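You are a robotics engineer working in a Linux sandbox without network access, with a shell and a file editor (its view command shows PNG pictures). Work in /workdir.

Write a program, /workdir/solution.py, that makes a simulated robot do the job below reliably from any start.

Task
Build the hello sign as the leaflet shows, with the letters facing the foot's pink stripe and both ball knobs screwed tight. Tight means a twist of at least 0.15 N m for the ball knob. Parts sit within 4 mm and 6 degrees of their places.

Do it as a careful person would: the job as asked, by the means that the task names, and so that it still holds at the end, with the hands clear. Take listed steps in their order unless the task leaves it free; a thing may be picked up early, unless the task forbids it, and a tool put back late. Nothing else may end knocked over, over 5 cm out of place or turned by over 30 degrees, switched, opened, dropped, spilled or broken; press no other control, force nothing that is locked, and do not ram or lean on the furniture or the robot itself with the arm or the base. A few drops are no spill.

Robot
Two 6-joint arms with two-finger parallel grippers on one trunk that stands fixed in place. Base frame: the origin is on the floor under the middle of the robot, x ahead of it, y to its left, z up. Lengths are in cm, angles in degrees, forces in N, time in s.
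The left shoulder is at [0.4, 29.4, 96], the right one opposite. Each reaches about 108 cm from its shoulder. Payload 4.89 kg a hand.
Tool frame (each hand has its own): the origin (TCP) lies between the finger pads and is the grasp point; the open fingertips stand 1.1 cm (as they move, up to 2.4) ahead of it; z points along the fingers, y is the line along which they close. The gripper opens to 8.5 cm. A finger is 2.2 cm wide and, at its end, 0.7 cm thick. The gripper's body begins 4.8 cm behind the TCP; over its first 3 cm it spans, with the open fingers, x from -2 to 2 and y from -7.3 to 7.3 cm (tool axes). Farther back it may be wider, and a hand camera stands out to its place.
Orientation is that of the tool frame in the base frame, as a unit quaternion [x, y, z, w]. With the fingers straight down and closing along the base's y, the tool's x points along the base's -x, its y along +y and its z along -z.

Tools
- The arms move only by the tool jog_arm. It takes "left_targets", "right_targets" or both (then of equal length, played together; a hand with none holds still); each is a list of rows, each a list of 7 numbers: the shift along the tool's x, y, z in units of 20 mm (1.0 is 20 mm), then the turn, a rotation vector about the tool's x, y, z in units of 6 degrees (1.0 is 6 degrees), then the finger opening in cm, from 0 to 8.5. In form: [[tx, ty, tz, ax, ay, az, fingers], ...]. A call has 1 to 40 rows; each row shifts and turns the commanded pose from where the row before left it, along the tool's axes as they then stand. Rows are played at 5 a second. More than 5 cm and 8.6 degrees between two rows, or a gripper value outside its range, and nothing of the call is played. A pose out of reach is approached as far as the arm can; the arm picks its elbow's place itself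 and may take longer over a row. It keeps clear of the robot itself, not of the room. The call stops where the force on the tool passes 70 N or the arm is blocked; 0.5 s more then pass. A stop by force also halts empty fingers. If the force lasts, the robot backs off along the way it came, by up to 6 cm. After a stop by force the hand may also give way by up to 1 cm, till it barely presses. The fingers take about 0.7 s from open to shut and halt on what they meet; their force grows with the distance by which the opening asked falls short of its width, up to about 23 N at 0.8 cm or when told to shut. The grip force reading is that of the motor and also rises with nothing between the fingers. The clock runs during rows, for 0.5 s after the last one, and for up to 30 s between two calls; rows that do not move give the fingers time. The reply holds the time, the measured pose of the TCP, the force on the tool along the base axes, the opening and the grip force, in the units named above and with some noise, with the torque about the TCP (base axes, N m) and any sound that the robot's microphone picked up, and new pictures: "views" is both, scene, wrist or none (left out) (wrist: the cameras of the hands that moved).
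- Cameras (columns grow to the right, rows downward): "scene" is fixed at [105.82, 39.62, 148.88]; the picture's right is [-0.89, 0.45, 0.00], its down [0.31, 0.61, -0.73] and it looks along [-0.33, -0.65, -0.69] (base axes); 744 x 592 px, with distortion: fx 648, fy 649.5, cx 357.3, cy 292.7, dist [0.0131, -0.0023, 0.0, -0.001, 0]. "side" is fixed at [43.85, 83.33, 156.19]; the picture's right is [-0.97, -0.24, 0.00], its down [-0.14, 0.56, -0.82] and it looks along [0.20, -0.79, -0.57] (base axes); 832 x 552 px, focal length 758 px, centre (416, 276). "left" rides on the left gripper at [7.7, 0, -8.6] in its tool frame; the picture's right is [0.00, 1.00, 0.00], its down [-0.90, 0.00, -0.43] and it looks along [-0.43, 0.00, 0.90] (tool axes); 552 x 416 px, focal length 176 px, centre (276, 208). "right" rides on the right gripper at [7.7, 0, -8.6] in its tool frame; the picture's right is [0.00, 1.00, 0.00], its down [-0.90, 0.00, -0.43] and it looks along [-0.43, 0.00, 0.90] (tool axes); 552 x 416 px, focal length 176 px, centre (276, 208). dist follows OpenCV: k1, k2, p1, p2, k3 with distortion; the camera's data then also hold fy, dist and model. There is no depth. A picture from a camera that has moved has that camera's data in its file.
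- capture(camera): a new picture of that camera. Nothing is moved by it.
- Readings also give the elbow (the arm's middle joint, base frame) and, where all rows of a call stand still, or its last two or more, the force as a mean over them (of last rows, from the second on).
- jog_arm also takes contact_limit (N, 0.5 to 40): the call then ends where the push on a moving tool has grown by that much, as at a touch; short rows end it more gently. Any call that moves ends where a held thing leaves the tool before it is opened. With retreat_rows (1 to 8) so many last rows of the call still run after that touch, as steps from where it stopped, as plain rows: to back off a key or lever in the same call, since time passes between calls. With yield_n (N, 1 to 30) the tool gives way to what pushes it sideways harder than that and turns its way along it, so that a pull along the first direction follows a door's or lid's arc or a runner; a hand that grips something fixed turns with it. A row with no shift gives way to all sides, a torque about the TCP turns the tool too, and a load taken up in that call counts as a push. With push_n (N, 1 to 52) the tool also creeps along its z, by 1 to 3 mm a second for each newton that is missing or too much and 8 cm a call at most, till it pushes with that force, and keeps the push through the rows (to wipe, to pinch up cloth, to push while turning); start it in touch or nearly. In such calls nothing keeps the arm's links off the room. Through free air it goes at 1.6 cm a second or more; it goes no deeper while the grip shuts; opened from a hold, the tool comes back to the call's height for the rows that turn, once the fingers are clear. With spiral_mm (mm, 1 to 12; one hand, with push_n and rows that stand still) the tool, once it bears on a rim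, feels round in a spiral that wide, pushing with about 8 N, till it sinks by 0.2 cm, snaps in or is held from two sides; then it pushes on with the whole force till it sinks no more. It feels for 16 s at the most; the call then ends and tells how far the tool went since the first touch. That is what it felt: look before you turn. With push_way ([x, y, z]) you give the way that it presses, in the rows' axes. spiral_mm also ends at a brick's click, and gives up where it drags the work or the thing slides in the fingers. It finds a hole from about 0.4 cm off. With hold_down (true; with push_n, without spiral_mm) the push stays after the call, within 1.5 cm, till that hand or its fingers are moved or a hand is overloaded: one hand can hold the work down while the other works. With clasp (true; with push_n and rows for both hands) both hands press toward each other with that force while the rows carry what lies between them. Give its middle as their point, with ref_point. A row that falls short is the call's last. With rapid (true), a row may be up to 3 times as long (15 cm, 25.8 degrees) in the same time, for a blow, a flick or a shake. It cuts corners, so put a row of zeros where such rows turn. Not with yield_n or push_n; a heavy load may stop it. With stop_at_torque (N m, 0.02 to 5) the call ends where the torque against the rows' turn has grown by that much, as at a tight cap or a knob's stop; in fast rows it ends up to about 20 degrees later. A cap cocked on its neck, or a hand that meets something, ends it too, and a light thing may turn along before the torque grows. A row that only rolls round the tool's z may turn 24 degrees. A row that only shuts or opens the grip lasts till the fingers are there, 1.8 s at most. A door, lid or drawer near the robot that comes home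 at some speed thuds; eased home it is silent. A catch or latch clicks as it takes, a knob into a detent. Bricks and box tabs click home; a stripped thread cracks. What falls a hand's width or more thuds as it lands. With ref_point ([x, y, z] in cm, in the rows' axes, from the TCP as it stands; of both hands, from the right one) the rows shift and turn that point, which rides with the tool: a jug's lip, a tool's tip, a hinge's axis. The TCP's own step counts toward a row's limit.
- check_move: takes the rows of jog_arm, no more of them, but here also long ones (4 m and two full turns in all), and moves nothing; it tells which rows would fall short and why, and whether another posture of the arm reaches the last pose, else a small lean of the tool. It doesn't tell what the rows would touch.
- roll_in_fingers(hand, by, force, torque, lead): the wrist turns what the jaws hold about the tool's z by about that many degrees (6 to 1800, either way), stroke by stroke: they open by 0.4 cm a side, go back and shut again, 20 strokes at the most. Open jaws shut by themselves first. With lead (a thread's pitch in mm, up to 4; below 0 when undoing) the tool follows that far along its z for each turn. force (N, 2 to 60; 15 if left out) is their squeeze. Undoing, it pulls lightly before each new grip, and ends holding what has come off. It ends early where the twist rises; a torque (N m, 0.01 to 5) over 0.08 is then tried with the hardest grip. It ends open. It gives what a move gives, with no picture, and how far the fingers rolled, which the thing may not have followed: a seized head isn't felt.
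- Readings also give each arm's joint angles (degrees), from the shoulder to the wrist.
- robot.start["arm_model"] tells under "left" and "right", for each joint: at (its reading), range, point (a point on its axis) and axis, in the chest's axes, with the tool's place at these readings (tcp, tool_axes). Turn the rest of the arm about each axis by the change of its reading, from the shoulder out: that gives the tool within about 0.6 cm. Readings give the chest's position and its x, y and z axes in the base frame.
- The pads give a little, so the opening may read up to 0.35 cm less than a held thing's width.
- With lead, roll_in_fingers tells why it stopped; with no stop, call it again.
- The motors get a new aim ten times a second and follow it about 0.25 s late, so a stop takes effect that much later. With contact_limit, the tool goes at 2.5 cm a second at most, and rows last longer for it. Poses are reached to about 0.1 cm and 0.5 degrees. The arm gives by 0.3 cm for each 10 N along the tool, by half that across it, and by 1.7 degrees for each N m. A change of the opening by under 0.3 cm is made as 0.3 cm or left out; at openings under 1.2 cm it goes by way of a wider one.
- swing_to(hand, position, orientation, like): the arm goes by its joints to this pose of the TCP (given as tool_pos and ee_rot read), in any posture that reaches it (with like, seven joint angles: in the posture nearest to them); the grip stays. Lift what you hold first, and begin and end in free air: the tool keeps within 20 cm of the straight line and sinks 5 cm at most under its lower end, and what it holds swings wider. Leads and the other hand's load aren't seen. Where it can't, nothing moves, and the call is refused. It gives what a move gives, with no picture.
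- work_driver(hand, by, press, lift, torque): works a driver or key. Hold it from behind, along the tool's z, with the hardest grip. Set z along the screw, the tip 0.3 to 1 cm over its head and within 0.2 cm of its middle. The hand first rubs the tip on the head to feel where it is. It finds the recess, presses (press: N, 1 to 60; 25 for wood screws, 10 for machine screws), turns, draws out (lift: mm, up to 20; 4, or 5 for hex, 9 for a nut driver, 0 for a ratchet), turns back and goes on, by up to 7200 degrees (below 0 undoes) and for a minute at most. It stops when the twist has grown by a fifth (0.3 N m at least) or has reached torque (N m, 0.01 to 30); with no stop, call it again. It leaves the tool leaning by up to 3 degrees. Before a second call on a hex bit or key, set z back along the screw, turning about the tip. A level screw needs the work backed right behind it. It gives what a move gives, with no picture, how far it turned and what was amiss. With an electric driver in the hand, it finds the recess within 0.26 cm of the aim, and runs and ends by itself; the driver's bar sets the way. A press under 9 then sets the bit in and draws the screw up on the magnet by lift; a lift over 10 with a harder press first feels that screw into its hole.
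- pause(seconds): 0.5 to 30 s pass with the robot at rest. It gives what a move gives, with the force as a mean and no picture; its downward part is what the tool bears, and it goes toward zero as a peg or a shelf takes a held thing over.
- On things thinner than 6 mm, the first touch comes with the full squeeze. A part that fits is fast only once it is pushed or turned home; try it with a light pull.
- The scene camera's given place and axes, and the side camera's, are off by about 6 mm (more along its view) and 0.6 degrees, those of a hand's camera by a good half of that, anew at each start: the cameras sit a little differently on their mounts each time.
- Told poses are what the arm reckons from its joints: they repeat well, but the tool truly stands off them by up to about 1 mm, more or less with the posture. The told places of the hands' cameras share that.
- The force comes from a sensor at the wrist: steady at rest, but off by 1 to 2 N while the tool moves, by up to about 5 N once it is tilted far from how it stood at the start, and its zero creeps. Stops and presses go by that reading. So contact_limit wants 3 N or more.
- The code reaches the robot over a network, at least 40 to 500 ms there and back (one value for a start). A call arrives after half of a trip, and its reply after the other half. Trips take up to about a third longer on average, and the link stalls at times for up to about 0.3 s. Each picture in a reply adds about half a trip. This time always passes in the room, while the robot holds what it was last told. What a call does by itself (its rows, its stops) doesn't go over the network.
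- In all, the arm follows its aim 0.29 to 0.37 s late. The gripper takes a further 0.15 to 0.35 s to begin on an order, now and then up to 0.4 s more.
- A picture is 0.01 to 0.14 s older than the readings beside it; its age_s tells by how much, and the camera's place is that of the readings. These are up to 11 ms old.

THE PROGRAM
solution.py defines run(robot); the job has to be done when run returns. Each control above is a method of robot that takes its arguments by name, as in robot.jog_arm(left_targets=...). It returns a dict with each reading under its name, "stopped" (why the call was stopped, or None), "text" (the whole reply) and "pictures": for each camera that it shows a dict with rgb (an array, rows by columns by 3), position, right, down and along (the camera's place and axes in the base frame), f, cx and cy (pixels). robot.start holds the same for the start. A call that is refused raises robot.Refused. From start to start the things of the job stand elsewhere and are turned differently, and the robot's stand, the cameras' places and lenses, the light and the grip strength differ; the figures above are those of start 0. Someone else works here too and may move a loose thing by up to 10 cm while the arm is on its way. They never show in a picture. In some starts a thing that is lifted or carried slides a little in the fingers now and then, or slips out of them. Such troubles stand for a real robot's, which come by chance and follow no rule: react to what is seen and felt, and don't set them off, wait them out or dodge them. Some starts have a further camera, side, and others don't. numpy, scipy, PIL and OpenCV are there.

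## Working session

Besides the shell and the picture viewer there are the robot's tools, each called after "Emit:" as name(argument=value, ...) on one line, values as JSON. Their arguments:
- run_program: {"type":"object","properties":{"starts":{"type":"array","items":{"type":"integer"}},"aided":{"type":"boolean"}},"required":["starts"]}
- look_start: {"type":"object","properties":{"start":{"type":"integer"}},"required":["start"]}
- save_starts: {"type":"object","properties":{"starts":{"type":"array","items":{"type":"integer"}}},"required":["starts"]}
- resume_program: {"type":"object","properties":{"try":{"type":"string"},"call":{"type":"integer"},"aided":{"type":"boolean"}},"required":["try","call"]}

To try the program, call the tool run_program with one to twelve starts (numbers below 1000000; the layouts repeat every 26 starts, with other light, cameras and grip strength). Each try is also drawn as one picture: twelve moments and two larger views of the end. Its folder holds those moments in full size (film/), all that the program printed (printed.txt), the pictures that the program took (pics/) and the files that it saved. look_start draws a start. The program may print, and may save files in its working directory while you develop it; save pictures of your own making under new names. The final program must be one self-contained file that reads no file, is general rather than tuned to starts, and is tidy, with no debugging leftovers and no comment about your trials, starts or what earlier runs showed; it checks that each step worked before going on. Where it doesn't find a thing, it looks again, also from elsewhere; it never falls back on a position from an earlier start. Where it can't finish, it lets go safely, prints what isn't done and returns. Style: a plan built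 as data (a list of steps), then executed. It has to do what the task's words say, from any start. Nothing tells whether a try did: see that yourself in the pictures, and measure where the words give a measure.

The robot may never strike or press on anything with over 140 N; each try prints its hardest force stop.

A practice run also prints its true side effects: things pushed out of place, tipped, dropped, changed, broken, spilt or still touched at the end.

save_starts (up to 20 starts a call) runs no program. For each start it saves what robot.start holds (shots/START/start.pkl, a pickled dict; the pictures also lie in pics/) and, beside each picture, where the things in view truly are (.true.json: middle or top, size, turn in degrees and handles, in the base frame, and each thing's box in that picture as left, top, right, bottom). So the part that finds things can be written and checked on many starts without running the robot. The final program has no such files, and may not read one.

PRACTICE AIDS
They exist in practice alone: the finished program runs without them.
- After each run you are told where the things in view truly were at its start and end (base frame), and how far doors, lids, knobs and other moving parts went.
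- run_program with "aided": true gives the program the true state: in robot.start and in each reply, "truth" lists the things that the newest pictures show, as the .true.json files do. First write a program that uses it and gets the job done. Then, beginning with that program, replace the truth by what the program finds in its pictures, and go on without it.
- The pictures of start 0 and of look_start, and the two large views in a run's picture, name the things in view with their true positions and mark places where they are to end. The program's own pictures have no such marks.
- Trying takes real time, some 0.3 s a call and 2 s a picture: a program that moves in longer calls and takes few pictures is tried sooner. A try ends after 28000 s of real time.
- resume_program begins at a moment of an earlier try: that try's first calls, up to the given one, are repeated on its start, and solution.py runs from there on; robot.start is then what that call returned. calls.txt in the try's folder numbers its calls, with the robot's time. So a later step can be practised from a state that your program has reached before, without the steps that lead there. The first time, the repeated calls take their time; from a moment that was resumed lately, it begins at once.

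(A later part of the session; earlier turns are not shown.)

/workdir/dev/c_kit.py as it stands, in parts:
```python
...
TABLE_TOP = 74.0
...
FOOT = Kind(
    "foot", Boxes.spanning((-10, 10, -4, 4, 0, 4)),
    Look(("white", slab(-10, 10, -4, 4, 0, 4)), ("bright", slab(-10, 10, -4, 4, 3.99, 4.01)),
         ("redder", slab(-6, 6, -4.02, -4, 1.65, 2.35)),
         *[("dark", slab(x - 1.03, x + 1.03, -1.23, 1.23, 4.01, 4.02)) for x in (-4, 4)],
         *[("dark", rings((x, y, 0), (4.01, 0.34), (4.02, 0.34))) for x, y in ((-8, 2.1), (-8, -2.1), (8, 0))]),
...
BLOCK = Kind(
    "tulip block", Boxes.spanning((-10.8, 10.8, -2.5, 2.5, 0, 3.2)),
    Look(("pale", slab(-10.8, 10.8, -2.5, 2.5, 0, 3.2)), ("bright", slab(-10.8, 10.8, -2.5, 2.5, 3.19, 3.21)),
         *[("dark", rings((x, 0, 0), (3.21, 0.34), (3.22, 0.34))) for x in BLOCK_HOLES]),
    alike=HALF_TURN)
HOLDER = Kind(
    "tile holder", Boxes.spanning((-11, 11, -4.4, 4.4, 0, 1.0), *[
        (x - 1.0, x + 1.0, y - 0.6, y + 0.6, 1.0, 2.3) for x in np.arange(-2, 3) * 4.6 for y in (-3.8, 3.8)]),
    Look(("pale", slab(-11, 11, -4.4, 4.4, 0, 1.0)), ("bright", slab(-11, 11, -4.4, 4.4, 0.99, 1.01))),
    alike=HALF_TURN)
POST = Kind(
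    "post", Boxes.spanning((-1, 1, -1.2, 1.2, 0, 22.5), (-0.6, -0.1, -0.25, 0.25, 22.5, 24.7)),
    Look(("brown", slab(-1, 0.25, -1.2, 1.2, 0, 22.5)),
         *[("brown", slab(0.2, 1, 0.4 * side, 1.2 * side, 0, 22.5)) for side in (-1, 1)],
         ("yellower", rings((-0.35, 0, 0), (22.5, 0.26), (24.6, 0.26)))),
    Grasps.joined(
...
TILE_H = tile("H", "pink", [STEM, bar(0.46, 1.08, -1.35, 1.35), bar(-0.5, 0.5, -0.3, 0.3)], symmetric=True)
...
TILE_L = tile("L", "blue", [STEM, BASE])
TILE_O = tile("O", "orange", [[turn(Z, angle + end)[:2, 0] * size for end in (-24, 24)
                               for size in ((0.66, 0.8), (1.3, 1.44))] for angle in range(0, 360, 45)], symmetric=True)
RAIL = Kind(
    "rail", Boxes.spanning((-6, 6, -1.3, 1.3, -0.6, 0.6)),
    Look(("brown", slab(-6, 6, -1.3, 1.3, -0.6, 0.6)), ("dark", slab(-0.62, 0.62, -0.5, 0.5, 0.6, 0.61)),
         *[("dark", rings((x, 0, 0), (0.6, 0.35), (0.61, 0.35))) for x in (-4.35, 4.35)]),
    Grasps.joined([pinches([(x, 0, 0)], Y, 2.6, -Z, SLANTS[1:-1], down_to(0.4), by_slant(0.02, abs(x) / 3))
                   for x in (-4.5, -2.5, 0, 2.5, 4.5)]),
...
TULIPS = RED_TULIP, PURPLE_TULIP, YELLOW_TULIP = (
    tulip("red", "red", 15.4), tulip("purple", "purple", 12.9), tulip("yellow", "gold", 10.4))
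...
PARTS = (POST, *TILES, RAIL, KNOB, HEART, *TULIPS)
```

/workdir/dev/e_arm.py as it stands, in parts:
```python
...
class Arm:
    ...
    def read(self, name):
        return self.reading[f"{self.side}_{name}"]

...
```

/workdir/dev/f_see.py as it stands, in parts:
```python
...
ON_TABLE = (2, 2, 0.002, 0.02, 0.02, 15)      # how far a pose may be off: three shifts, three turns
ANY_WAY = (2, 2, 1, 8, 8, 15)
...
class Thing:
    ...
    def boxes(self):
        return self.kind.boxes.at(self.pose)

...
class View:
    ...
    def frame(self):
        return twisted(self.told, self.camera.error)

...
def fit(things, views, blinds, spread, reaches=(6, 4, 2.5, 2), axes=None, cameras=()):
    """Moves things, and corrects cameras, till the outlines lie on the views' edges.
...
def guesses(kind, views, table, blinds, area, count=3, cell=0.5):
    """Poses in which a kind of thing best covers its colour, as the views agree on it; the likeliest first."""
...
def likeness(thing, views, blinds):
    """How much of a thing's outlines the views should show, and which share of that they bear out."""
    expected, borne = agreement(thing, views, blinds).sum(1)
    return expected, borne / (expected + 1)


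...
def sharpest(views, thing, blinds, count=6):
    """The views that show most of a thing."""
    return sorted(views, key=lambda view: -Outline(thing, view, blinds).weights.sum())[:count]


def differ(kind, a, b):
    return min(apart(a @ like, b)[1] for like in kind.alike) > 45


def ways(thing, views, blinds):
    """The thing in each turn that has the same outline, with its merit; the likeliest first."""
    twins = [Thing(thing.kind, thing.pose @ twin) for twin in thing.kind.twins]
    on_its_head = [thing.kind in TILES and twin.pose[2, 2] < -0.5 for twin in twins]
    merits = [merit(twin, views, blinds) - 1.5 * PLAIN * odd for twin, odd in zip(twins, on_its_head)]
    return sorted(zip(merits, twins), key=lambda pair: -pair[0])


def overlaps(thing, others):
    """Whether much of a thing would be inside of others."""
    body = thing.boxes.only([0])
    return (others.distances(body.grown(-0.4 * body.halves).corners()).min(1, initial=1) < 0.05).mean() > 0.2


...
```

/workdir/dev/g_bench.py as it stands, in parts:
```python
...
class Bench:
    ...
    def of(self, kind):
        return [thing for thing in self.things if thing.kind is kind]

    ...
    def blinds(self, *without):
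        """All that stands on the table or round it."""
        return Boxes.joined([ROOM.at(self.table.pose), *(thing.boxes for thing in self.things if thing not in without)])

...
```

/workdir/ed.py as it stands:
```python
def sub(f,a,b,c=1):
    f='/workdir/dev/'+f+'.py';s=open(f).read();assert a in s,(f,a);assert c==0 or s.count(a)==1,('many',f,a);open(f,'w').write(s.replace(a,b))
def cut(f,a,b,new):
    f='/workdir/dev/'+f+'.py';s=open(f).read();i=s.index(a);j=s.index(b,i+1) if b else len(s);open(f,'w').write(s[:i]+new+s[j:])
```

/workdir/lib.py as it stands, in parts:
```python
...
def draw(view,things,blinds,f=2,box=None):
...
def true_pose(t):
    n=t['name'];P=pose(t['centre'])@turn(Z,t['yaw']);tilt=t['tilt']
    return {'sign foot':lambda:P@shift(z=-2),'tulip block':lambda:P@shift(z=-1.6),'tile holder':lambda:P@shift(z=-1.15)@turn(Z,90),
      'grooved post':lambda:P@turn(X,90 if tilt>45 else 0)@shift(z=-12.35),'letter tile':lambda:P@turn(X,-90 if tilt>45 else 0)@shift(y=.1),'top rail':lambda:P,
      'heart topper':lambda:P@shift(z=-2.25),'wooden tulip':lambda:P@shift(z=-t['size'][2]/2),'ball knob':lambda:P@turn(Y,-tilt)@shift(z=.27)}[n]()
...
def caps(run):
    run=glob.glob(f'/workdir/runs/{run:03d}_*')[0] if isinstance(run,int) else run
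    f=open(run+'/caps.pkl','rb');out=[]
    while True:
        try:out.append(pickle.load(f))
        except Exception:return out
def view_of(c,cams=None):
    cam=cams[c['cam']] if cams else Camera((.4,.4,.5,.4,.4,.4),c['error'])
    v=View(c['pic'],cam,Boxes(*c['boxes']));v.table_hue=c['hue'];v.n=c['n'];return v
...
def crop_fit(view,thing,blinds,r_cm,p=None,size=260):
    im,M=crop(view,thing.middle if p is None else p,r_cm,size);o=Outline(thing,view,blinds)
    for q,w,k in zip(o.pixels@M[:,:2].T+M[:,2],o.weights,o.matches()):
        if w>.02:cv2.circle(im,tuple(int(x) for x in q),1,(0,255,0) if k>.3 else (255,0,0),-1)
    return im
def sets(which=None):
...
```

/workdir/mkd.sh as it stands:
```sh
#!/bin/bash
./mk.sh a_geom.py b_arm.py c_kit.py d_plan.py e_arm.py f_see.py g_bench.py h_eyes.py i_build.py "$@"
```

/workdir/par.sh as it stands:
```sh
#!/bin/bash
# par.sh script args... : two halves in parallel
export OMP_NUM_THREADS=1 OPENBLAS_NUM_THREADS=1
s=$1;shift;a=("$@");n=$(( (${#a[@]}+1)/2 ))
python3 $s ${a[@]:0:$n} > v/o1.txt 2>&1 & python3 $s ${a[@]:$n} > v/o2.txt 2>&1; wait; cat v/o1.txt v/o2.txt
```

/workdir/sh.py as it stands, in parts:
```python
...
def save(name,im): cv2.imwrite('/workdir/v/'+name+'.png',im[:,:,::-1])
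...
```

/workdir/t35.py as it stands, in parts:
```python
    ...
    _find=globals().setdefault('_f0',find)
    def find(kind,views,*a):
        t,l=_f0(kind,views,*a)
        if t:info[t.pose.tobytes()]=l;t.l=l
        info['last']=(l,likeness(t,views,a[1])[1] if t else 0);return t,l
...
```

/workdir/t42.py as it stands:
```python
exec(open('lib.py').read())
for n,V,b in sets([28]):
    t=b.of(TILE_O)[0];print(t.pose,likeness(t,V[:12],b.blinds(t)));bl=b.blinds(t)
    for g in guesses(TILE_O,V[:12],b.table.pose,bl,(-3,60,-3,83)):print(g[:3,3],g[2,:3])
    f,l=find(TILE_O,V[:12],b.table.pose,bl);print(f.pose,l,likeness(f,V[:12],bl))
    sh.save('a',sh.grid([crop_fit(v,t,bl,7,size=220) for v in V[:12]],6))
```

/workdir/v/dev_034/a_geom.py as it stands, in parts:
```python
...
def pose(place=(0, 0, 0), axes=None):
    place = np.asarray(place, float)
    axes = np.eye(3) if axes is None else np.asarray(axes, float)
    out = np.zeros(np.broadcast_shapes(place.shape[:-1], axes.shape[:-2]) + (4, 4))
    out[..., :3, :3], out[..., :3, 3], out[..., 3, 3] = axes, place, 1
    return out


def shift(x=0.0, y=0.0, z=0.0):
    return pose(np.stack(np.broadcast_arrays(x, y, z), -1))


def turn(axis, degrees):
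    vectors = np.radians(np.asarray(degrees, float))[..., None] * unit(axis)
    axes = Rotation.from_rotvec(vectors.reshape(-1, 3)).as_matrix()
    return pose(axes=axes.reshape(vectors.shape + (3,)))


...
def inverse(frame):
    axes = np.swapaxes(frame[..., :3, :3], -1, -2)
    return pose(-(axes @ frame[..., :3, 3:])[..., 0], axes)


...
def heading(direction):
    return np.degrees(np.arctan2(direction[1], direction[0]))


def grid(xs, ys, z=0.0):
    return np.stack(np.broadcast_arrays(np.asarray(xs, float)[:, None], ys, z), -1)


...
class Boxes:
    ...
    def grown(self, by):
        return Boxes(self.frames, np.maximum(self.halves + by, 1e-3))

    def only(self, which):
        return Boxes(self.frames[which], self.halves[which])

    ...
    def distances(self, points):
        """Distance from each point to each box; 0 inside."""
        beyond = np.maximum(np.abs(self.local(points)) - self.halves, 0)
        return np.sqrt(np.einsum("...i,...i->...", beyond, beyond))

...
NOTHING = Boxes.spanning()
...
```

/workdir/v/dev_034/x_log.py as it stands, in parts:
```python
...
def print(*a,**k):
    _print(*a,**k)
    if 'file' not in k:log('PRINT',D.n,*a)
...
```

```bash
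cd /workdir; pkill -f t35.py; cat > e1.py <<'E'
from ed import *
cut('f_see','def find(kind',None,'''def leanings(kind, frame):
    """A pose, and that pose tipped to each of four sides."""
    middle = pose(Thing(kind, frame).middle) @ turn(Z, heading(frame[:3, np.abs(frame[2, :3]).argmin()]))
    tips = [shift(z=0.5) @ turn(axis, angle) for axis in (X, Y) for angle in (-22, 22)]
    return [frame, *(middle @ tips @ inverse(middle) @ frame)]


def place_among(kind, frames, views, blinds):
    """The ways in which a thing may lie near one of several poses, with their merits; the likeliest first."""
    def fitted(frame, spread, reaches):
        thing = Thing(kind, frame)
        fit([thing], views, lambda _: blinds, spread, reaches)
        return ways(thing, views, blinds)

    level = [way for frame in frames for way in fitted(fitted(frame, ON_TABLE, (8, 5, 3))[0][1].pose, ON_TABLE, (3, 2))]
    level.sort(key=lambda pair: -pair[0])
    if kind not in PARTS:
        return level
    best, thing = level[0]
    expected, share = likeness(thing, views, blinds)
    starts = [thing.pose, *(leaning for frame in frames[:4] if share < 0.55 for leaning in leanings(kind, frame))]
    leaning = max((fitted(start, ANY_WAY, (8, 5, 4)) for start in starts), key=lambda ranked: ranked[0][0])
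    leaning = fitted(leaning[0][1].pose, ANY_WAY, (5, 3, 2))
    return leaning if leaning[0][0] > best + 0.25 * abs(best) + 0.12 * expected else level


def find(kind, views, table, blinds, hints=(), area=(-3, 60, -3, 90)):
    """The thing of a kind that the views bear out best, or None; and by how much its turn leads any other."""
    frames, found = [*hints, *guesses(kind, views, table, blinds, area)], []
    while frames:
        spot = Thing(kind, frames[0])
        here = [np.linalg.norm((Thing(kind, frame).middle - spot.middle)[:2]) < 2.5 for frame in frames]
        ranked = place_among(kind, list(itertools.compress(frames, here)), sharpest(views, spot, blinds), blinds)
        frames = [frame for frame, taken in zip(frames, here) if not taken]
        best, thing = ranked[0]
        lead = best - max((score for score, other in ranked if differ(kind, thing.pose, other.pose)), default=0)
        found.append((0 if overlaps(thing, blinds) else likeness(thing, views, blinds)[1], thing, lead))
        if found[-1][0] > 0.7:
            break
    share, thing, lead = max(found, key=lambda entry: entry[0], default=(0, None, 0))
    return (thing, lead * (share > 0.45 or kind in TULIPS)) if share > 0.25 else (None, 0)
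''')
E
python3 e1.py; time python3 t42.py | tail -4; ./par.sh t35.py 3 26 27 28 29 30 31 32 33 34 35 36 37 | sed 's/foot.*tile h[^ ]*//'
```

```text
[[ 0.42 -0.   -0.91 75.1 ]
 [-0.91 -0.   -0.42 -7.49]
 [-0.    1.   -0.   75.59]
 [ 0.    0.    0.    1.  ]] 0.0 (np.float64(463.5366423963197), np.float64(0.2922887583276106))
26 31s  heart:0/0.41 **[-0.06 -0.76  0.04] 1** H:67/0.90 E:24/0.83 L:27/0.87 O:28/0.75 L:21/0.94 post:7/0.91 post:23/0.72 rail:140/0.93 knob:26/0.81 knob:8/0.69 **[-0.03  0.09  0.52] 18**
27 30s  heart:8/0.55 H:69/0.88 E:21/0.88 L:69/0.92 O:48/0.68 L:19/0.86 post:6/0.83 post:2/0.77 **[ 0.32 -0.23 -0.28] 18** rail:103/0.80 knob:41/0.86 knob:27/0.74
28 30s  heart:10/0.76 H:65/0.88 E:24/0.75 L:22/0.88 O:0/0.29 **[ 1.08  0.92 -1.31] 90** L:31/0.87 post:23/0.88 post:15/0.92 rail:189/0.96 knob:18/0.78 knob:9/0.86 **[-0.25 -0.08  0.05] 45**
29 37s  heart:19/0.84 H:56/0.68 E:21/0.86 L:21/0.98 O:54/0.58 L:21/0.86 **[-24.08  18.01  -0.05] 75** post:3/0.89 post:1/0.66 **[ 0.48 -0.02 -0.33] 180** rail:189/0.66 knob:34/0.82 knob:24/0.75
30 33s  heart:8/0.60 H:34/0.78 E:26/0.77 L:20/0.85 O:26/0.69 L:6/0.75 post:4/0.75 post:17/0.66 rail:126/0.84 knob:26/0.79 knob:16/0.80 **[ 0.38 -0.36 -0.02] 70**
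31 31s  heart:7/0.78 H:76/0.84 E:22/0.86 L:31/0.83 O:41/0.57 L:36/0.81 post:7/0.94 post:20/0.88 rail:150/0.96 knob:32/0.82 knob:4/0.82
3 34s  heart:22/0.75 H:42/0.68 E:25/0.70 L:21/0.68 O:54/0.57 L:18/0.58 post:7/0.72 post:3/0.94 rail:84/0.53 knob:14/0.78 knob:10/0.75
32 29s  heart:11/0.61 H:34/0.87 E:27/0.78 L:28/0.80 O:51/0.87 L:25/0.83 post:6/0.88 post:20/0.74 rail:194/0.89 knob:25/0.85 knob:30/0.82
33 31s  heart:3/0.51 **[-0.19  0.63  0.03] 1** H:59/0.87 E:21/0.91 L:24/0.91 O:63/0.75 L:27/0.92 post:5/0.90 post:8/0.74 **[ 0.19 -0.01  0.24] 178** rail:132/0.92 knob:16/0.76 knob:2/0.63 **[-7.08 -4.36 -0.04] 25**
34 27s  heart:10/0.74 H:48/0.93 E:48/0.95 L:3/0.87 O:56/0.70 L:28/0.95 post:20/0.86 post:20/0.73 rail:112/0.91 knob:18/0.82 knob:38/0.85
35 34s  heart:11/0.64 H:73/0.70 E:23/0.76 L:20/0.82 O:38/0.67 L:13/0.71 post:5/0.88 post:12/0.74 rail:129/0.94 knob:30/0.79 knob:12/0.70 **[0.36 0.11 0.64] 51**
36 30s  heart:12/0.78 H:11/0.75 E:23/0.91 L:4/0.83 O:95/0.77 **[-0.05 -0.09 -0.  ] 180** L:43/0.84 post:16/0.92 post:8/0.95 rail:128/0.93 knob:6/0.72 **[-6.27 10.85  0.53] 91** knob:17/0.83
37 35s  heart:3/0.60 H:39/0.66 **[ 0.22  0.13 -0.51] 176** E:23/0.68 L:22/0.76 O:9/0.58 L:19/0.72 post:5/0.75 post:6/0.69 rail:187/0.87 knob:15/0.74 knob:0/0.60 **[ 0.5  -0.66 -0.02] 148**
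real	0m5.651s
user	0m8.551s
sys	0m0.170s
```

```bash
cd /workdir; cat > t42.py <<'E'
exec(open('lib.py').read())
ims=[]
for (n,V,b),k in zip(sets([28,37]),(TILE_O,TILE_H)):
    t=b.of(k)[0];V=V[:12];print(t.pose[:3,3],t.pose[2],heading(t.pose[:3,0]),likeness(t,V,b.blinds(t)));bl=b.blinds(t)
    near=sharpest(V,t,bl)
    for g in [t.pose]+guesses(k,V,b.table.pose,bl,(-3,60,-3,83))[:4]:
        o=Thing(k,g);fit([o],near,lambda _:bl,ON_TABLE,(8,5,3));m=ways(o,near,bl)[0];o=m[1]
        s=f'{g[:3,3]} {g[2,:3]} {heading(g[:3,0]):.0f} -> {m[0]:.0f} {o.pose[:3,3]} {heading(o.pose[:3,0]):.0f}'
        for l in leanings(k,g):
            o=Thing(k,l);fit([o],near,lambda _:bl,ANY_WAY,(8,5,4));m=ways(o,near,bl)[0];s+=f' | {m[0]:.0f}'
        print(s)
    f,l=find(k,V,b.table.pose,bl);print(f.pose[:3,3],f.pose[2],l,likeness(f,V,bl))
    ims+=[crop_fit(v,f,bl,7,size=220) for v in near]
sh.save('a',sh.grid(ims,6))
E
python3 t42.py
```

```text
[74.09 -8.35 76.8 ] [ 0.   0.   1.  76.8] -63.0 (np.float64(471.57336038431583), np.float64(0.6254260541735372))
[74.09 -8.35 76.8 ] [0. 0. 1.] -63 -> 98 [74.21 -8.14 76.8 ] -62 | 200 | 201 | 146 | 201 | 121
[74.96 -9.32 76.89] [ 0. -0.  1.] 90 -> -35 [74.89 -8.39 76.89] 101 | -27 | -26 | -16 | -36 | -61
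[75.46 -8.82 75.89] [ 0. -0.  1.] 90 -> -34 [75.16 -8.32 75.89] 97 | -30 | -29 | -17 | -34 | -40
[75.06 -7.82 75.59] [ 0. -1. -0.] 108 -> -24 [75.13 -7.6  75.59] -65 | -19 | -53 | -20 | -18 | -39
[72.97 -5.78 75.89] [0. 0. 1.] 66 -> -58 [72.68 -6.36 75.89] 73 | -48 | -55 | -77 | -64 | -84
[75.1  -7.49 75.59] [-0.    1.   -0.   75.59] 0.0 (np.float64(463.5366423963197), np.float64(0.2922887583276106))
[82.89 -7.54 76.9 ] [ 0.   0.   1.  76.9] -116.00000000000001 (np.float64(468.2048525081552), np.float64(0.5963235156488882))
[82.89 -7.54 76.9 ] [0. 0. 1.] -116 -> 81 [82.94 -7.6  76.9 ] -116 | 82 | 83 | 38 | 80 | 78
[83.03 -7.95 76.9 ] [ 0. -0.  1.] 66 -> 80 [82.93 -7.61 76.9 ] -116 | 82 | 74 | 79 | 82 | 34
[83.03 -7.95 75.9 ] [ 0. -0.  1.] 66 -> 44 [83.26 -7.51 75.9 ] 65 | 80 | 72 | 77 | 52 | 30
[84.53 -4.95 76.9 ] [ 0. -0.  1.] 66 -> -18 [84.01 -5.08 76.9 ] 70 | -19 | -14 | -5 | -12 | -21
[84.53 -4.95 75.9 ] [ 0. -0.  1.] 66 -> -0 [84.1  -5.57 75.9 ] 69 | -3 | 1 | 1 | -11 | -6
[82.94 -7.31 76.44] [ 0.15  0.16  0.98 76.44] 39.283686308054556 (np.float64(286.37351848332924), np.float64(0.6401559371800182))
```

View /workdir/v/a.png

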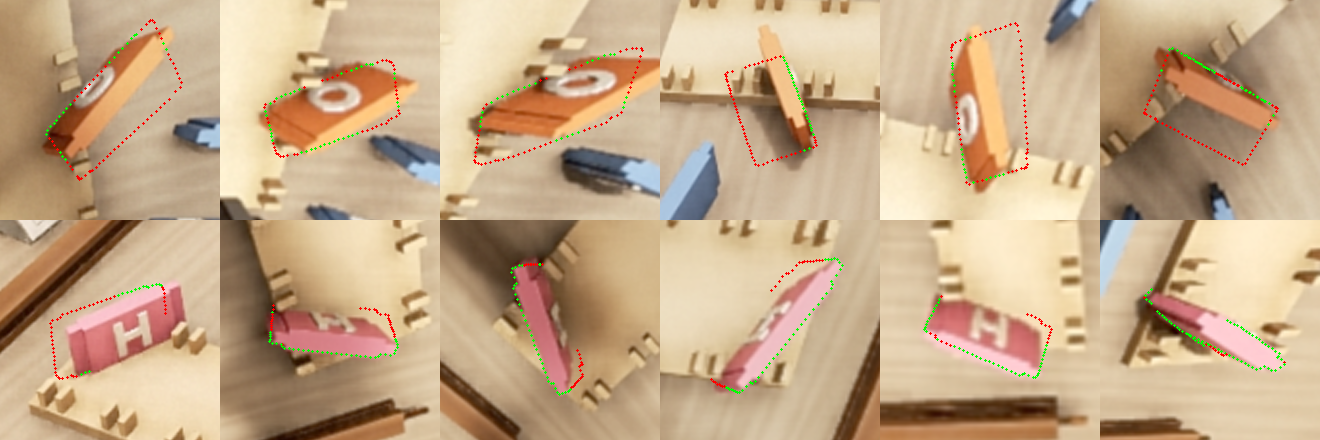

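```bash
cd /workdir; cat > e1.py <<'E'
from ed import *
sub('f_see','''    """A pose, and that pose tipped to each of four sides."""''','''    """A pose, and that pose tipped and turned to each side."""''')
sub('f_see','''    tips = [shift(z=0.5) @ turn(axis, angle) for axis in (X, Y) for angle in (-22, 22)]''','''    tips = [shift(z=0.3) @ turn(axis, angle) for axis in (X, Y, Z) for angle in (-24, 24)]''')
sub('f_see','''    leaning = fitted(leaning[0][1].pose, ANY_WAY, (5, 3, 2))
    return leaning if leaning[0][0] > best + 0.25 * abs(best) + 0.12 * expected else level
''','''    leaning = fitted(leaning[0][1].pose, ANY_WAY, (5, 3, 2))
    corners = leaning[0][1].boxes.only([0]).corners()
    sunk = corners[:, 2].min() < TABLE_TOP - 0.4 or blinds.grown(-0.4).distances(corners).min() == 0
    return leaning if leaning[0][0] > best + 0.25 * abs(best) + 0.12 * expected and not sunk else level
''')
E
python3 e1.py; python3 t42.py | grep -v '|'; ./mkd.sh x_log.py; (./par.sh t35.py 3 26 27 28 29 30 31 32 33 34 35 36 37 > v/t35.txt 2>&1 &)
```

```text
[74.09 -8.35 76.8 ] [ 0.   0.   1.  76.8] -63.0 (np.float64(471.57336038431583), np.float64(0.6254260541735372))
[74.13 -8.32 76.84] [ 0.26 -0.11  0.96 76.84] 70.62071899667149 (np.float64(575.8395458381359), np.float64(0.8536473101377605))
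[82.89 -7.54 76.9 ] [ 0.   0.   1.  76.9] -116.00000000000001 (np.float64(468.2048525081552), np.float64(0.5963235156488882))
[82.94 -7.31 76.44] [ 0.15  0.16  0.98 76.44] 39.283686308054556 (np.float64(286.37351848332924), np.float64(0.6401559371800182))
```

Emit:
run_program(starts=[5,18,4], aided=true)

```text
start 5: the program ran to its end; ended at 3763 s after 1342 calls; force stops 0; side effects: none; picture: runs/036_start5/film.png
truly, at the start (base frame, cm): sign foot middle [64.7, 43.5, 76.0], turned -45.0 degrees; grooved post middle [61.3, 66.5, 75.2], turned -137.0 degrees; grooved post middle [85.6, 42.7, 75.2], turned 44.0 degrees; letter tile middle [49.1, 33.4, 75.9], turned 167.0 degrees; letter tile middle [37.1, 67.6, 75.9], turned -85.0 degrees; letter tile middle [50.4, 45.6, 75.9], turned 177.0 degrees; letter tile middle [56.6, 37.8, 75.9], turned 10.0 degrees; letter tile middle [65.7, 30.9, 75.9], turned 120.0 degrees; top rail middle [79.6, 31.9, 74.6], turned 77.0 degrees; heart topper middle [74.2, 12.2, 78.3], turned -46.0 degrees; wooden tulip middle [70.4, 16.4, 82.3], turned -46.0 degrees; wooden tulip middle [62.6, 24.2, 79.8], turned -46.0 degrees; wooden tulip middle [66.5, 20.1, 81.1], turned -46.0 degrees; ball knob middle [72.6, 53.6, 75.3], turned -51.0 degrees; ball knob middle [82.5, 13.7, 75.3], turned 137.0 degrees; tile holder middle [47.0, 55.5, 75.1], turned -45.0 degrees
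truly, at the end (base frame, cm): sign foot middle [64.7, 43.5, 76.0], turned -45.0 degrees; grooved post middle [61.3, 66.5, 75.2], turned -137.0 degrees; grooved post middle [85.6, 42.7, 75.2], turned 44.0 degrees; letter tile middle [49.1, 33.4, 75.9], turned 167.0 degrees; letter tile middle [37.1, 67.6, 75.9], turned -85.0 degrees; letter tile middle [50.4, 45.6, 75.9], turned 177.0 degrees; letter tile middle [56.6, 37.8, 75.9], turned 10.0 degrees; letter tile middle [65.7, 30.9, 75.9], turned 120.0 degrees; top rail middle [79.6, 31.9, 74.6], turned 77.0 degrees; heart topper middle [74.2, 12.2, 78.3], turned -46.0 degrees; wooden tulip middle [70.4, 16.4, 82.3], turned -46.0 degrees; wooden tulip middle [62.6, 24.2, 79.8], turned -46.0 degrees; wooden tulip middle [66.5, 20.1, 81.1], turned -46.0 degrees; ball knob middle [72.6, 53.6, 75.3], turned -51.0 degrees; ball knob middle [82.5, 13.7, 75.3], turned 137.0 degrees
Trouble while trying to plug in the right post: the post cannot be taken.
Trouble while trying to plug in the right post: the post cannot be taken.
Trouble while trying to plug in the right post: the post cannot be taken.
Trouble while trying to plug in the right post: the post cannot be taken.
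Trouble while trying to plug in the right post: the post cannot be taken.
Trouble while trying to plug in the right post: the post cannot be taken.
Not done: plug in the right post; plug in the left post; slide in the letter O; slide in the letter L; slide in the letter L; slide in the letter E; slide in the letter H; put on the top rail; screw on the right knob; screw on the left knob; plug in the heart; plug in the yellow tulip; plug in the red tulip; plug in the purple tulip; draw the hand back

start 18: the program ran to its end; ended at 535 s after 192 calls; force stops 0; side effects: none; picture: runs/036_start18/film.png
truly, at the start (base frame, cm): sign foot middle [44.3, -63.6, 76.0], turned -134.0 degrees; grooved post middle [71.6, -55.6, 75.2], turned 142.0 degrees; grooved post middle [44.1, -83.5, 75.2], turned -44.0 degrees; letter tile middle [61.0, -36.1, 75.9], turned -26.0 degrees; letter tile middle [35.9, -51.3, 75.9], turned 59.0 degrees; letter tile middle [79.4, -63.1, 75.9], turned -12.0 degrees; letter tile middle [39.4, -55.1, 75.9], turned -145.0 degrees; letter tile middle [51.5, -46.3, 76.9], turned 173.0 degrees; top rail middle [32.1, -77.1, 74.6], turned 124.0 degrees; heart topper middle [17.9, -68.6, 78.3], turned -135.0 degrees; wooden tulip middle [22.0, -64.7, 82.3], turned -135.0 degrees; wooden tulip middle [29.7, -56.7, 79.8], turned -135.0 degrees; wooden tulip middle [25.7, -60.7, 81.1], turned -135.0 degrees; ball knob middle [19.1, -82.6, 75.3], turned 124.0 degrees; ball knob middle [57.7, -68.2, 75.3], turned 53.0 degrees; tulip block middle [23.7, -62.7, 75.6], turned -135.0 degrees
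truly, at the end (base frame, cm): sign foot middle [44.3, -63.6, 76.0], turned -134.0 degrees; grooved post middle [76.6, -59.5, 75.0], turned 81.0 degrees; grooved post middle [47.1, -60.6, 87.0], turned -134.0 degrees; letter tile middle [61.0, -36.1, 75.9], turned -26.0 degrees; letter tile middle [35.9, -51.3, 75.9], turned 59.0 degrees; letter tile middle [82.2, -65.5, 74.7], turned 13.0 degrees; letter tile middle [39.4, -55.1, 75.9], turned -145.0 degrees; letter tile middle [51.5, -46.3, 76.9], turned 173.0 degrees; top rail middle [32.1, -77.1, 74.6], turned 124.0 degrees; heart topper middle [17.9, -68.6, 78.3], turned -135.0 degrees; wooden tulip middle [22.0, -64.7, 82.3], turned -135.0 degrees; wooden tulip middle [29.7, -56.7, 79.8], turned -135.0 degrees; wooden tulip middle [25.7, -60.7, 81.1], turned -135.0 degrees; ball knob middle [19.1, -82.6, 75.3], turned 124.0 degrees; ball knob middle [56.0, -65.9, 75.3], turned 124.0 degrees; tulip block middle [23.7, -62.7, 75.6], turned -135.0 degrees
Trouble while trying to plug in the left post: the post is not seen in its place.
Trouble while trying to plug in the right post: stopped in row 1 (right hand): the held thing left the tool; the commanded pose is now the measured one.
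Trouble while trying to plug in the right post: the post is not in the fingers as it should be.
Trouble while trying to plug in the right post: the hand cannot get at the post.
Trouble while trying to plug in the right post: the hand cannot get at the post.
Trouble while trying to plug in the right post: the hand cannot get at the post.
Trouble while trying to plug in the right post: the hand cannot get at the post.
Not done: plug in the right post; slide in the letter O; slide in the letter L; slide in the letter L; slide in the letter E; slide in the letter H; put on the top rail; screw on the left knob; screw on the right knob; plug in the heart; plug in the yellow tulip; plug in the red tulip; plug in the purple tulip; draw the hand back

start 4: the program ran to its end; ended at 1558 s after 612 calls; force stops 0; side effects: none; picture: runs/036_start4/film.png
truly, at the start (base frame, cm): sign foot middle [88.7, -15.9, 76.0], turned -74.0 degrees; grooved post middle [101.4, -2.7, 75.2], turned 179.0 degrees; grooved post middle [100.1, -41.1, 75.2], turned 1.0 degrees; letter tile middle [67.3, -10.5, 75.9], turned 96.0 degrees; letter tile middle [70.0, 9.7, 75.9], turned -83.0 degrees; letter tile middle [92.3, 10.3, 75.9], turned -99.0 degrees; letter tile middle [68.2, 0.0, 75.9], turned 94.0 degrees; letter tile middle [75.8, -17.3, 75.9], turned 2.0 degrees; top rail middle [92.2, -38.1, 74.6], turned 79.0 degrees; heart topper middle [72.8, -53.2, 78.3], turned -84.0 degrees; wooden tulip middle [72.3, -47.5, 82.3], turned -84.0 degrees; wooden tulip middle [71.0, -36.6, 79.8], turned -84.0 degrees; wooden tulip middle [71.6, -42.2, 81.1], turned -84.0 degrees; ball knob middle [91.6, -49.7, 75.3], turned -106.0 degrees; ball knob middle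 [84.0, -31.4, 75.3], turned -149.0 degrees; tulip block middle [71.9, -45.0, 75.6], turned -84.0 degrees
truly, at the end (base frame, cm): sign foot middle [85.6, -17.0, 76.0], turned -74.0 degrees; grooved post middle [84.5, -13.1, 87.0], turned -74.0 degrees; grooved post middle [86.7, -20.8, 87.0], turned 105.0 degrees; letter tile middle [85.6, -17.0, 79.9], turned -74.0 degrees; letter tile middle [85.5, -16.9, 87.5], turned -74.0 degrees; letter tile middle [85.5, -17.0, 83.7], turned -74.0 degrees; letter tile middle [85.5, -17.0, 91.3], turned -74.0 degrees; letter tile middle [85.5, -17.0, 95.1], turned -74.0 degrees; top rail middle [85.7, -17.1, 97.7], turned 106.0 degrees; heart topper middle [85.6, -17.1, 99.5], turned 105.0 degrees; wooden tulip middle [85.4, -8.6, 82.3], turned 15.0 degrees; wooden tulip middle [81.5, -10.1, 79.8], turned -18.0 degrees; wooden tulip middle [87.8, -24.7, 81.1], turned 1.0 degrees; ball knob middle [84.4, -12.8, 99.9], turned -172.0 degrees; ball knob middle [86.8, -21.2, 99.9], turned 80.0 degrees
Trouble while trying to screw on the left knob: stopped in row 11 (right hand): the held thing left the tool; the commanded pose is now the measured one.
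```

```bash
cd /workdir; python3 lg.py 36_4; python3 lg.py 36_18; python3 lg.py 36_5 | head -40; grep TABLE runs/036_*/log.txt; sed 's/foot.*tile h[^ ]*//' v/t35.txt
```

```text
== uns/036_start4
DOUBT 105 ['knob']
PRINT 357 screw on the left knob: stopped in row 11 (right hand): the held thing left the tool.
47:foot 64:post~ 85:post^ 116:post 135:post~ 150:post 172:O 196:L~ 211:L 236:L 263:E 286:H 310:rail 332:knob~ 353:knob~ 370:knob~ 391:knob~ 413:knob 438:knob~ 461:knob 484:red~ 504:purple~ 521:heart 544:yellow 568:red 594:purple
END 612 1558.2 cpu 112
== ns/036_start18
DOUBT 57 ['post']
REFIT 57 check_bench post True like 157 0.36 moved 0.88 0.5 -> [-3.7 -3.88 -0.04] yaw 0 tilt 90/90
DOUBT 67 ['knob']
REFIT 106 confirm post False like 57 0.13 moved 0.00 0.0 -> [-0.03 -0.08 -0.05] yaw -0 tilt 0/0
REFIT 108 confirm post False like 129 0.29 moved 0.00 0.0 -> [-0.03 -0.08 -0.05] yaw -0 tilt 0/0
REFIT 111 confirm post False like 173 0.27 moved 0.00 0.0 -> [-0.03 -0.08 -0.05] yaw -0 tilt 0/0
PRINT 111 plug in the left post: the post is not seen in its place.
PRINT 138 plug in the right post: stopped in row 1 (right hand): the held thing left the tool.
FIND 144 post 2 lead 1 like 192 0.80 [76.88 -58.37 75.2 ] [0.36 2.22 0.2 ] yaw -90 tilt 90/90
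DOUBT 159 ['L']
PRINT 180 plug in the right post: the post is not in the fingers as it should be.
PRINT 191 plug in the right post: the hand cannot get at the post.
PRINT 191 plug in the right post: the hand cannot get at the post.
PRINT 191 plug in the right post: the hand cannot get at the post.
PRINT 191 plug in the right post: the hand cannot get at the post.
PRINT 192 Not done: plug in the right post; slide in the O; slide in the L; slide in the L; slide in the E; slide in the H; put on the top rail; screw on the left knob; screw on the right kn
75:post~ 90:post 119:post~ 133:post 176:post~
END 192 535.2 cpu 249
== uns/036_start5
FIND 31 red tulip 12 lead 0 NONE
FIND 33 H 14 lead 0 like 594 0.25 [64.95 30.49 77.61] [-0.75 -0.41 1.71] yaw -178 tilt 17/0
FIND 33 E 14 lead 0 like 521 0.31 [54.99 38.04 74.48] [-1.61 0.24 -1.42] yaw 1 tilt 90/0
FIND 33 O 14 lead 0 like 532 0.35 [47.32 34.61 75.88] [-1.78 1.21 -0.02] yaw -6 tilt 0/0
FIND 33 L 14 lead 25 like 313 0.56 [35.47 68.65 75.89] [-1.63 1.05 -0.01] yaw 1 tilt 0/0
FIND 33 post 14 lead 0 like 729 0.40 [63.34 63.92 75.93] [1.28 -1.78 0.76] yaw -1 tilt 89/90
FIND 33 knob 14 lead 0 like 156 0.41 [80.52 15.44 75.32] [-2.17 1.92 -0.05] yaw -0 tilt 75/75
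FIND 35 tile holder 15 lead 0 like 1686 0.31 [45.44 56.48 74.49] [-1.56 0.98 0.04] yaw 90 tilt 0/0
FIND 38 tile holder 16 lead -0 like 1793 0.31 [49.11 57.61 74.48] [2.11 2.11 0.03] yaw 90 tilt 0/0
DOUBT 87 ['red tulip', 'purple tulip', 'yellow tulip', 'heart', 'H', 'rail']
DOUBT 109 ['red tulip', 'purple tulip', 'yellow tulip', 'heart', 'H', 'rail']
DOUBT 138 ['red tulip', 'purple tulip', 'yellow tulip', 'heart', 'H', 'rail', 'knob', 'knob']
FIND 142 purple tulip 4 lead 11 like 82 0.48 [66.51 20.26 85.88] [-1.96 1.59 0.13] yaw 109 tilt 28/1
DOUBT 172 ['red tulip', 'purple tulip', 'yellow tulip', 'heart', 'H', 'rail', 'knob', 'knob']
DOUBT 207 ['red tulip', 'purple tulip', 'yellow tulip', 'heart', 'H', 'rail', 'knob']
DOUBT 238 ['red tulip', 'purple tulip', 'yellow tulip', 'heart', 'H', 'rail', 'knob']
FIND 240 red tulip 3 lead 13 like 84 0.50 [68.78 17.95 88.76] [-1.62 1.55 -0.04] yaw 164 tilt 0/1
DOUBT 268 ['red tulip', 'purple tulip', 'yellow tulip', 'heart', 'H', 'rail', 'knob']
DOUBT 296 ['red tulip', 'purple tulip', 'yellow tulip', 'heart', 'H', 'rail', 'knob']
PRINT 296 plug in the right post: the post cannot be taken.
DOUBT 326 ['red tulip', 'purple tulip', 'yellow tulip', 'heart', 'H', 'rail', 'knob']
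DOUBT 352 ['red tulip', 'purple tulip', 'yellow tulip', 'heart', 'H', 'rail', 'knob']
DOUBT 381 ['red tulip', 'purple tulip', 'yellow tulip', 'heart', 'H', 'rail', 'knob']
DOUBT 407 ['red tulip', 'purple tulip', 'yellow tulip', 'heart', 'H', 'rail', 'knob']
DOUBT 437 ['red tulip', 'purple tulip', 'yellow tulip', 'heart', 'H', 'rail', 'knob', 'knob']
DOUBT 468 ['red tulip', 'purple tulip', 'yellow tulip', 'heart', 'H', 'rail', 'knob', 'knob']
FIND 471 red tulip 3 lead 24 like 69 0.69 [69.87 14.89 86.2 ] [-0.5 -2.19 -2.56] yaw 166 tilt 6/1
DOUBT 497 ['purple tulip', 'yellow tulip', 'heart', 'H', 'rail', 'knob']
DOUBT 522 ['purple tulip', 'yellow tulip', 'heart', 'H', 'rail', 'knob']
PRINT 522 plug in the right post: the post cannot be taken.
DOUBT 544 ['purple tulip', 'yellow tulip', 'heart', 'H', 'rail', 'knob']
DOUBT 567 ['purple tulip', 'yellow tulip', 'heart', 'H', 'rail', 'knob', 'knob']
FIND 575 heart 5 lead 0 like 108 0.38 [73.65 13.1 79.94] [-0.77 0.75 1.16] yaw -176 tilt 29/0
DOUBT 597 ['purple tulip', 'yellow tulip', 'heart', 'H', 'rail', 'knob']
DOUBT 622 ['purple tulip', 'yellow tulip', 'heart', 'H', 'rail', 'knob']
FIND 625 purple tulip 3 lead 27 like 61 0.78 [65.56 19.46 84.47] [-0.99 -0.92 -1.87] yaw -174 tilt 3/1
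DOUBT 649 ['yellow tulip', 'heart', 'H', 'rail', 'knob', 'knob']
DOUBT 674 ['yellow tulip', 'heart', 'H', 'rail', 'knob']
DOUBT 694 ['yellow tulip', 'heart', 'H', 'rail', 'knob']
runs/036_start18/log.txt:TABLE [  5.01 -73.42  73.98] -45.052305637636415 [array([-0.05,  0.47,  0.02, -0.18, -0.21, -0.26]), array([-0.22,  0.14,  0.4 , -0.33,  0.03, -0.17])]
runs/036_start4/log.txt:TABLE [ 65.48 -58.44  73.98] -0.05684052933251371 [array([-0.27,  0.12, -0.26,  0.17,  0.1 ,  0.4 ]), array([ 0.28,  0.1 ,  0.69,  0.22,  0.56, -0.41])]
runs/036_start5/log.txt:TABLE [77.25  1.34 73.95] 44.9074474780983 [array([ 0.1 ,  0.3 , -0.29, -0.39, -0.22,  0.07]), array([ 0.18,  0.3 ,  0.82,  0.12, -0.14, -0.26])]
26 32s  heart:0/0.41 **[-0.06 -0.76  0.04] 1** H:67/0.90 E:24/0.83 L:27/0.87 O:28/0.75 L:21/0.94 post:7/0.91 post:23/0.72 rail:140/0.93 knob:26/0.81 knob:8/0.69 **[-0.03  0.09  0.52] 18**
27 33s  heart:8/0.55 H:69/0.88 E:21/0.88 L:69/0.92 O:32/0.68 L:19/0.86 post:6/0.83 post:9/0.51 rail:103/0.80 knob:41/0.86 knob:27/0.74
28 31s  heart:10/0.76 H:65/0.88 E:24/0.75 L:22/0.88 O:71/0.86 **[0.04 0.04 0.04] 17** L:31/0.87 post:23/0.88 post:15/0.92 rail:189/0.96 knob:18/0.78 knob:9/0.86 **[-0.25 -0.08  0.05] 45**
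29 103s  heart:19/0.84 H:56/0.68 E:21/0.86 L:21/0.98 O:54/0.58 L:21/0.86 **[-24.08  18.01  -0.05] 75** post:3/0.89 post:11/0.60 rail:189/0.66 knob:34/0.82 knob:24/0.75
30 61s  heart:8/0.60 H:34/0.78 E:26/0.77 L:20/0.85 O:26/0.69 L:6/0.75 post:4/0.75 post:17/0.66 rail:126/0.84 knob:26/0.79 knob:16/0.80 **[ 0.38 -0.36 -0.02] 70**
31 68s  heart:7/0.78 H:76/0.84 E:22/0.86 L:31/0.83 O:41/0.57 L:36/0.81 post:7/0.94 post:20/0.88 rail:150/0.96 knob:32/0.82 knob:4/0.82
3 38s  heart:22/0.75 H:42/0.68 E:25/0.70 L:21/0.68 O:54/0.57 L:18/0.58 post:7/0.72 post:3/0.94 rail:84/0.53 knob:14/0.78 knob:10/0.75
32 30s  heart:11/0.61 H:34/0.87 E:27/0.78 L:28/0.80 O:51/0.87 L:25/0.83 post:6/0.88 post:20/0.74 rail:194/0.89 knob:25/0.85 knob:30/0.82
33 35s  heart:3/0.51 **[-0.19  0.63  0.03] 1** H:59/0.87 E:21/0.91 L:24/0.91 O:63/0.75 L:27/0.92 post:5/0.90 post:22/0.65 rail:132/0.92 knob:16/0.76 knob:2/0.63 **[-7.07 -4.36 -0.04] 25**
34 31s  heart:10/0.74 H:48/0.93 E:48/0.95 L:3/0.87 O:56/0.70 L:28/0.95 post:20/0.86 post:20/0.73 rail:112/0.91 knob:18/0.82 knob:38/0.85
35 98s  heart:11/0.64 H:73/0.70 E:23/0.76 L:20/0.82 O:38/0.67 L:13/0.71 post:5/0.88 post:12/0.74 rail:129/0.94 knob:30/0.79 knob:12/0.70 **[0.36 0.11 0.64] 51**
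36 61s  heart:12/0.78 H:11/0.75 E:23/0.91 L:4/0.83 O:95/0.77 **[-0.05 -0.09 -0.  ] 180** L:43/0.84 post:16/0.92 post:8/0.95 rail:128/0.93 knob:6/0.72 **[-6.27 10.85  0.53] 91** knob:17/0.83
37 74s  heart:3/0.60 H:39/0.66 **[ 0.22  0.13 -0.51] 176** E:23/0.68 L:22/0.76 O:9/0.58 L:19/0.72 post:5/0.75 post:6/0.69 rail:187/0.87 knob:15/0.74 knob:0/0.60 **[ 0.5  -0.66 -0.02] 148**
```

View /workdir/runs/036_start18/film.png

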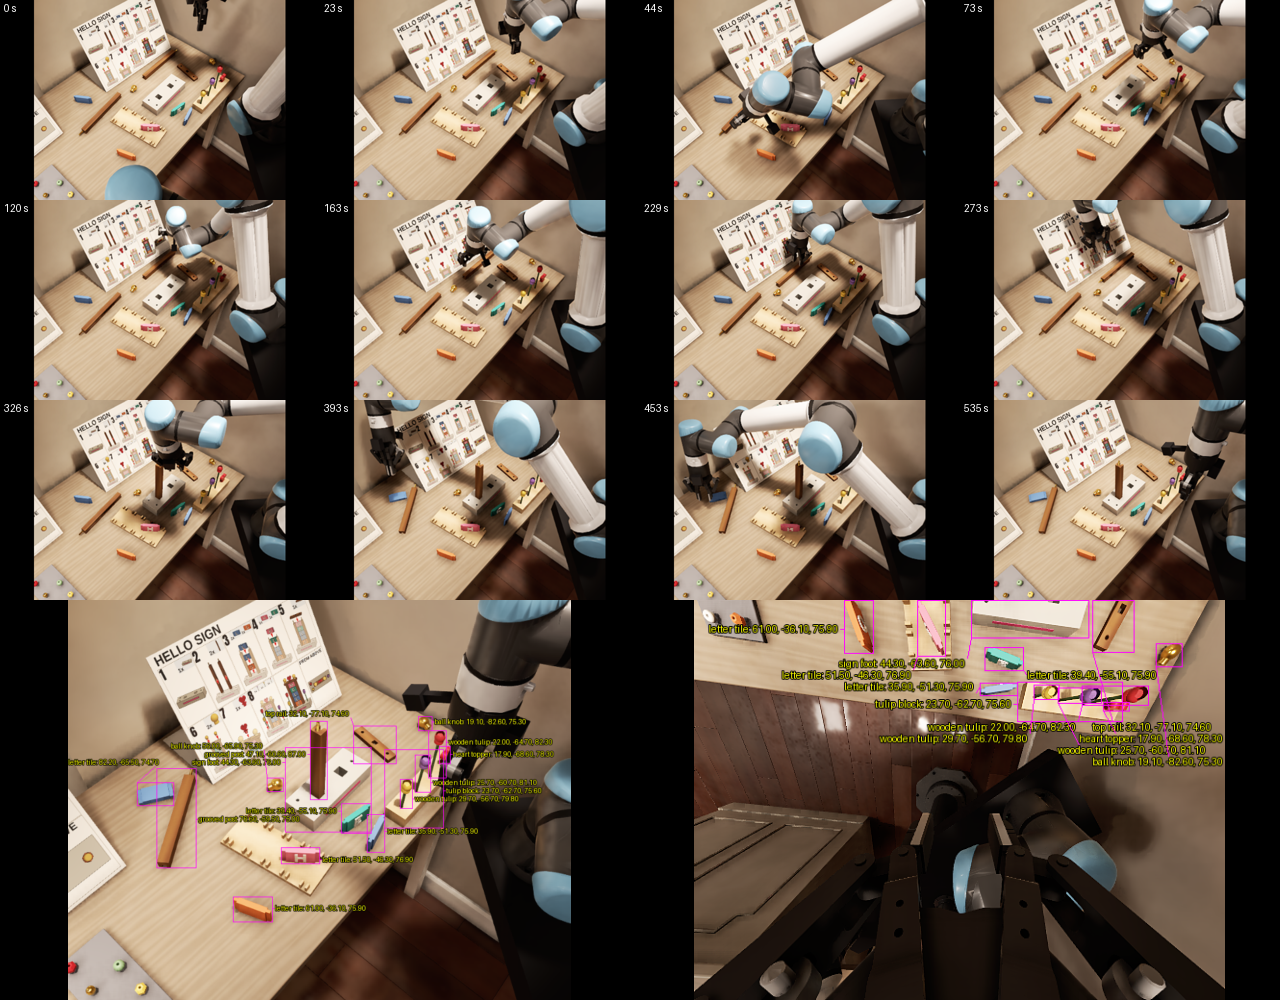

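```bash
cd /workdir; python3 lg.py 36_5 1 40 | cut -c1-170 | grep -v "follow"; cat > t43.py <<'E'
exec(open('lib.py').read())
C=caps('/workdir/runs/036_start5')[:12];tr={}
for c in C:
    for t in c['truth']:tr[t['name'],tuple(t['centre'])]=t
K={'sign foot':FOOT,'grooved post':POST,'top rail':RAIL,'letter tile':TILE_L,'tulip block':BLOCK,'tile holder':HOLDER}
T=[Thing(K[n],true_pose(t)) for (n,_),t in tr.items() if n in K]
ims=[]
for c in C[:9]:
    v=view_of(c);v.camera.error=np.zeros(6);im=draw(v,T,lambda t:NOTHING,1);cv2.putText(im,str(c['n']),(2,14),0,.5,(0,255,0),1);ims.append(im[:416,:552])
sh.save('a',sh.grid(ims,3))
E
python3 t43.py
```

```text
== uns/036_start5
3 capture left capture<look
4 capture scene capture<survey
7 capture left capture<look
9 capture left capture<look
13 capture left capture<look
16 capture left capture<look
17 capture scene capture<survey
19 capture left capture<look
23 capture left capture<look
26 capture left capture<look
30 capture left capture<look
31 capture scene capture<survey
FIND 31 foot 12 lead 0 like 1442 0.41 [65.13 43.71 76. ] [0.43 0.21 -0. ] yaw -180 tilt 0/0
FIND 31 foot 12 lead 49 like 2257 0.60 [64.77 43.64 76. ] [0.07 0.14 -0. ] yaw 0 tilt 0/0
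FIND 31 red tulip 12 lead 0 NONE
32 capture left capture<look
33 capture scene capture<search
FIND 33 red tulip 14 lead 95 like 552 0.43 [70.73 16.52 88.99] [0.16 0.01 0.19] yaw 161 tilt 2/1
FIND 33 purple tulip 14 lead 53 like 541 0.39 [66.66 20.08 86.28] [0.16 -0.02 -0.07] yaw 156 tilt 0/1
FIND 33 yellow tulip 14 lead 37 like 438 0.38 [62.84 24.19 83.78] [0.24 -0. -0.02] yaw 156 tilt 0/0
FIND 33 tulip block 14 lead 324 like 1439 0.69 [68.62 18.1 75.69] [0.12 0. 0.09] yaw 0 tilt 0/0
FIND 33 tile holder 14 lead 0 like 1542 0.32 [45.3 56.68 74.49]
FIND 33 heart 14 lead 57 like 157 0.46 [74.44 12.19 78.87] [0.24 -0.01 0.02] yaw -177 tilt 0/0
FIND 33 H 14 lead 0 like 594 0.25 [64.95 30.49 77.61] [-0.75 -0.41 1.71] yaw -178 tilt 17/0
FIND 33 E 14 lead 0 like 521 0.31 [54.99 38.04 74.48] [-1.61 0.24 -1.42] yaw 1 tilt 90/0
FIND 33 L 14 lead 17 like 580 0.62 [50.47 45.76 75.88] [0.07 0.16 -0.02] yaw 1 tilt 0/0
FIND 33 O 14 lead 0 like 532 0.35 [47.32 34.61 75.88] [-1.78 1.21 -0.02] yaw -6 tilt 0/0
FIND 33 L 14 lead 25 like 313 0.56 [35.47 68.65 75.89] [-1.63 1.05 -0.01] yaw 1 tilt 0/0
FIND 33 post 14 lead 3 like 839 0.63 [84.43 43.4 75.88] [-0.4 -0.09 0.68] yaw 0 tilt 90/90
FIND 33 post 14 lead 0 like 729 0.40 [63.34 63.92 75.93] [1.28 -1.78 0.76] yaw -1 tilt 89/90
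FIND 33 rail 14 lead 59 like 710 0.52 [79.91 31.95 74.58] [0.31 0.05 -0.02] yaw 1 tilt 0/0
FIND 33 knob 14 lead 0 like 173 0.45 [72.53 53.96 75.33] [0.09 0.15 -0.04] yaw -2 tilt 75/75
FIND 33 knob 14 lead 0 like 156 0.41 [80.52 15.44 75.32] [-2.17 1.92 -0.05] yaw -0 tilt 75/75
35 capture left capture<look
FIND 35 tile holder 15 lead 0 like 1686 0.31 [45.44 56.48 74.49] [-1.56 0.98 0.04] yaw 90 tilt 0/0
38 capture left capture<look
FIND 38 tile holder 16 lead -0 like 1793 0.31 [49.11 57.61 74.48] [2.11 2.11 0.03] yaw 90 tilt 0/0
```

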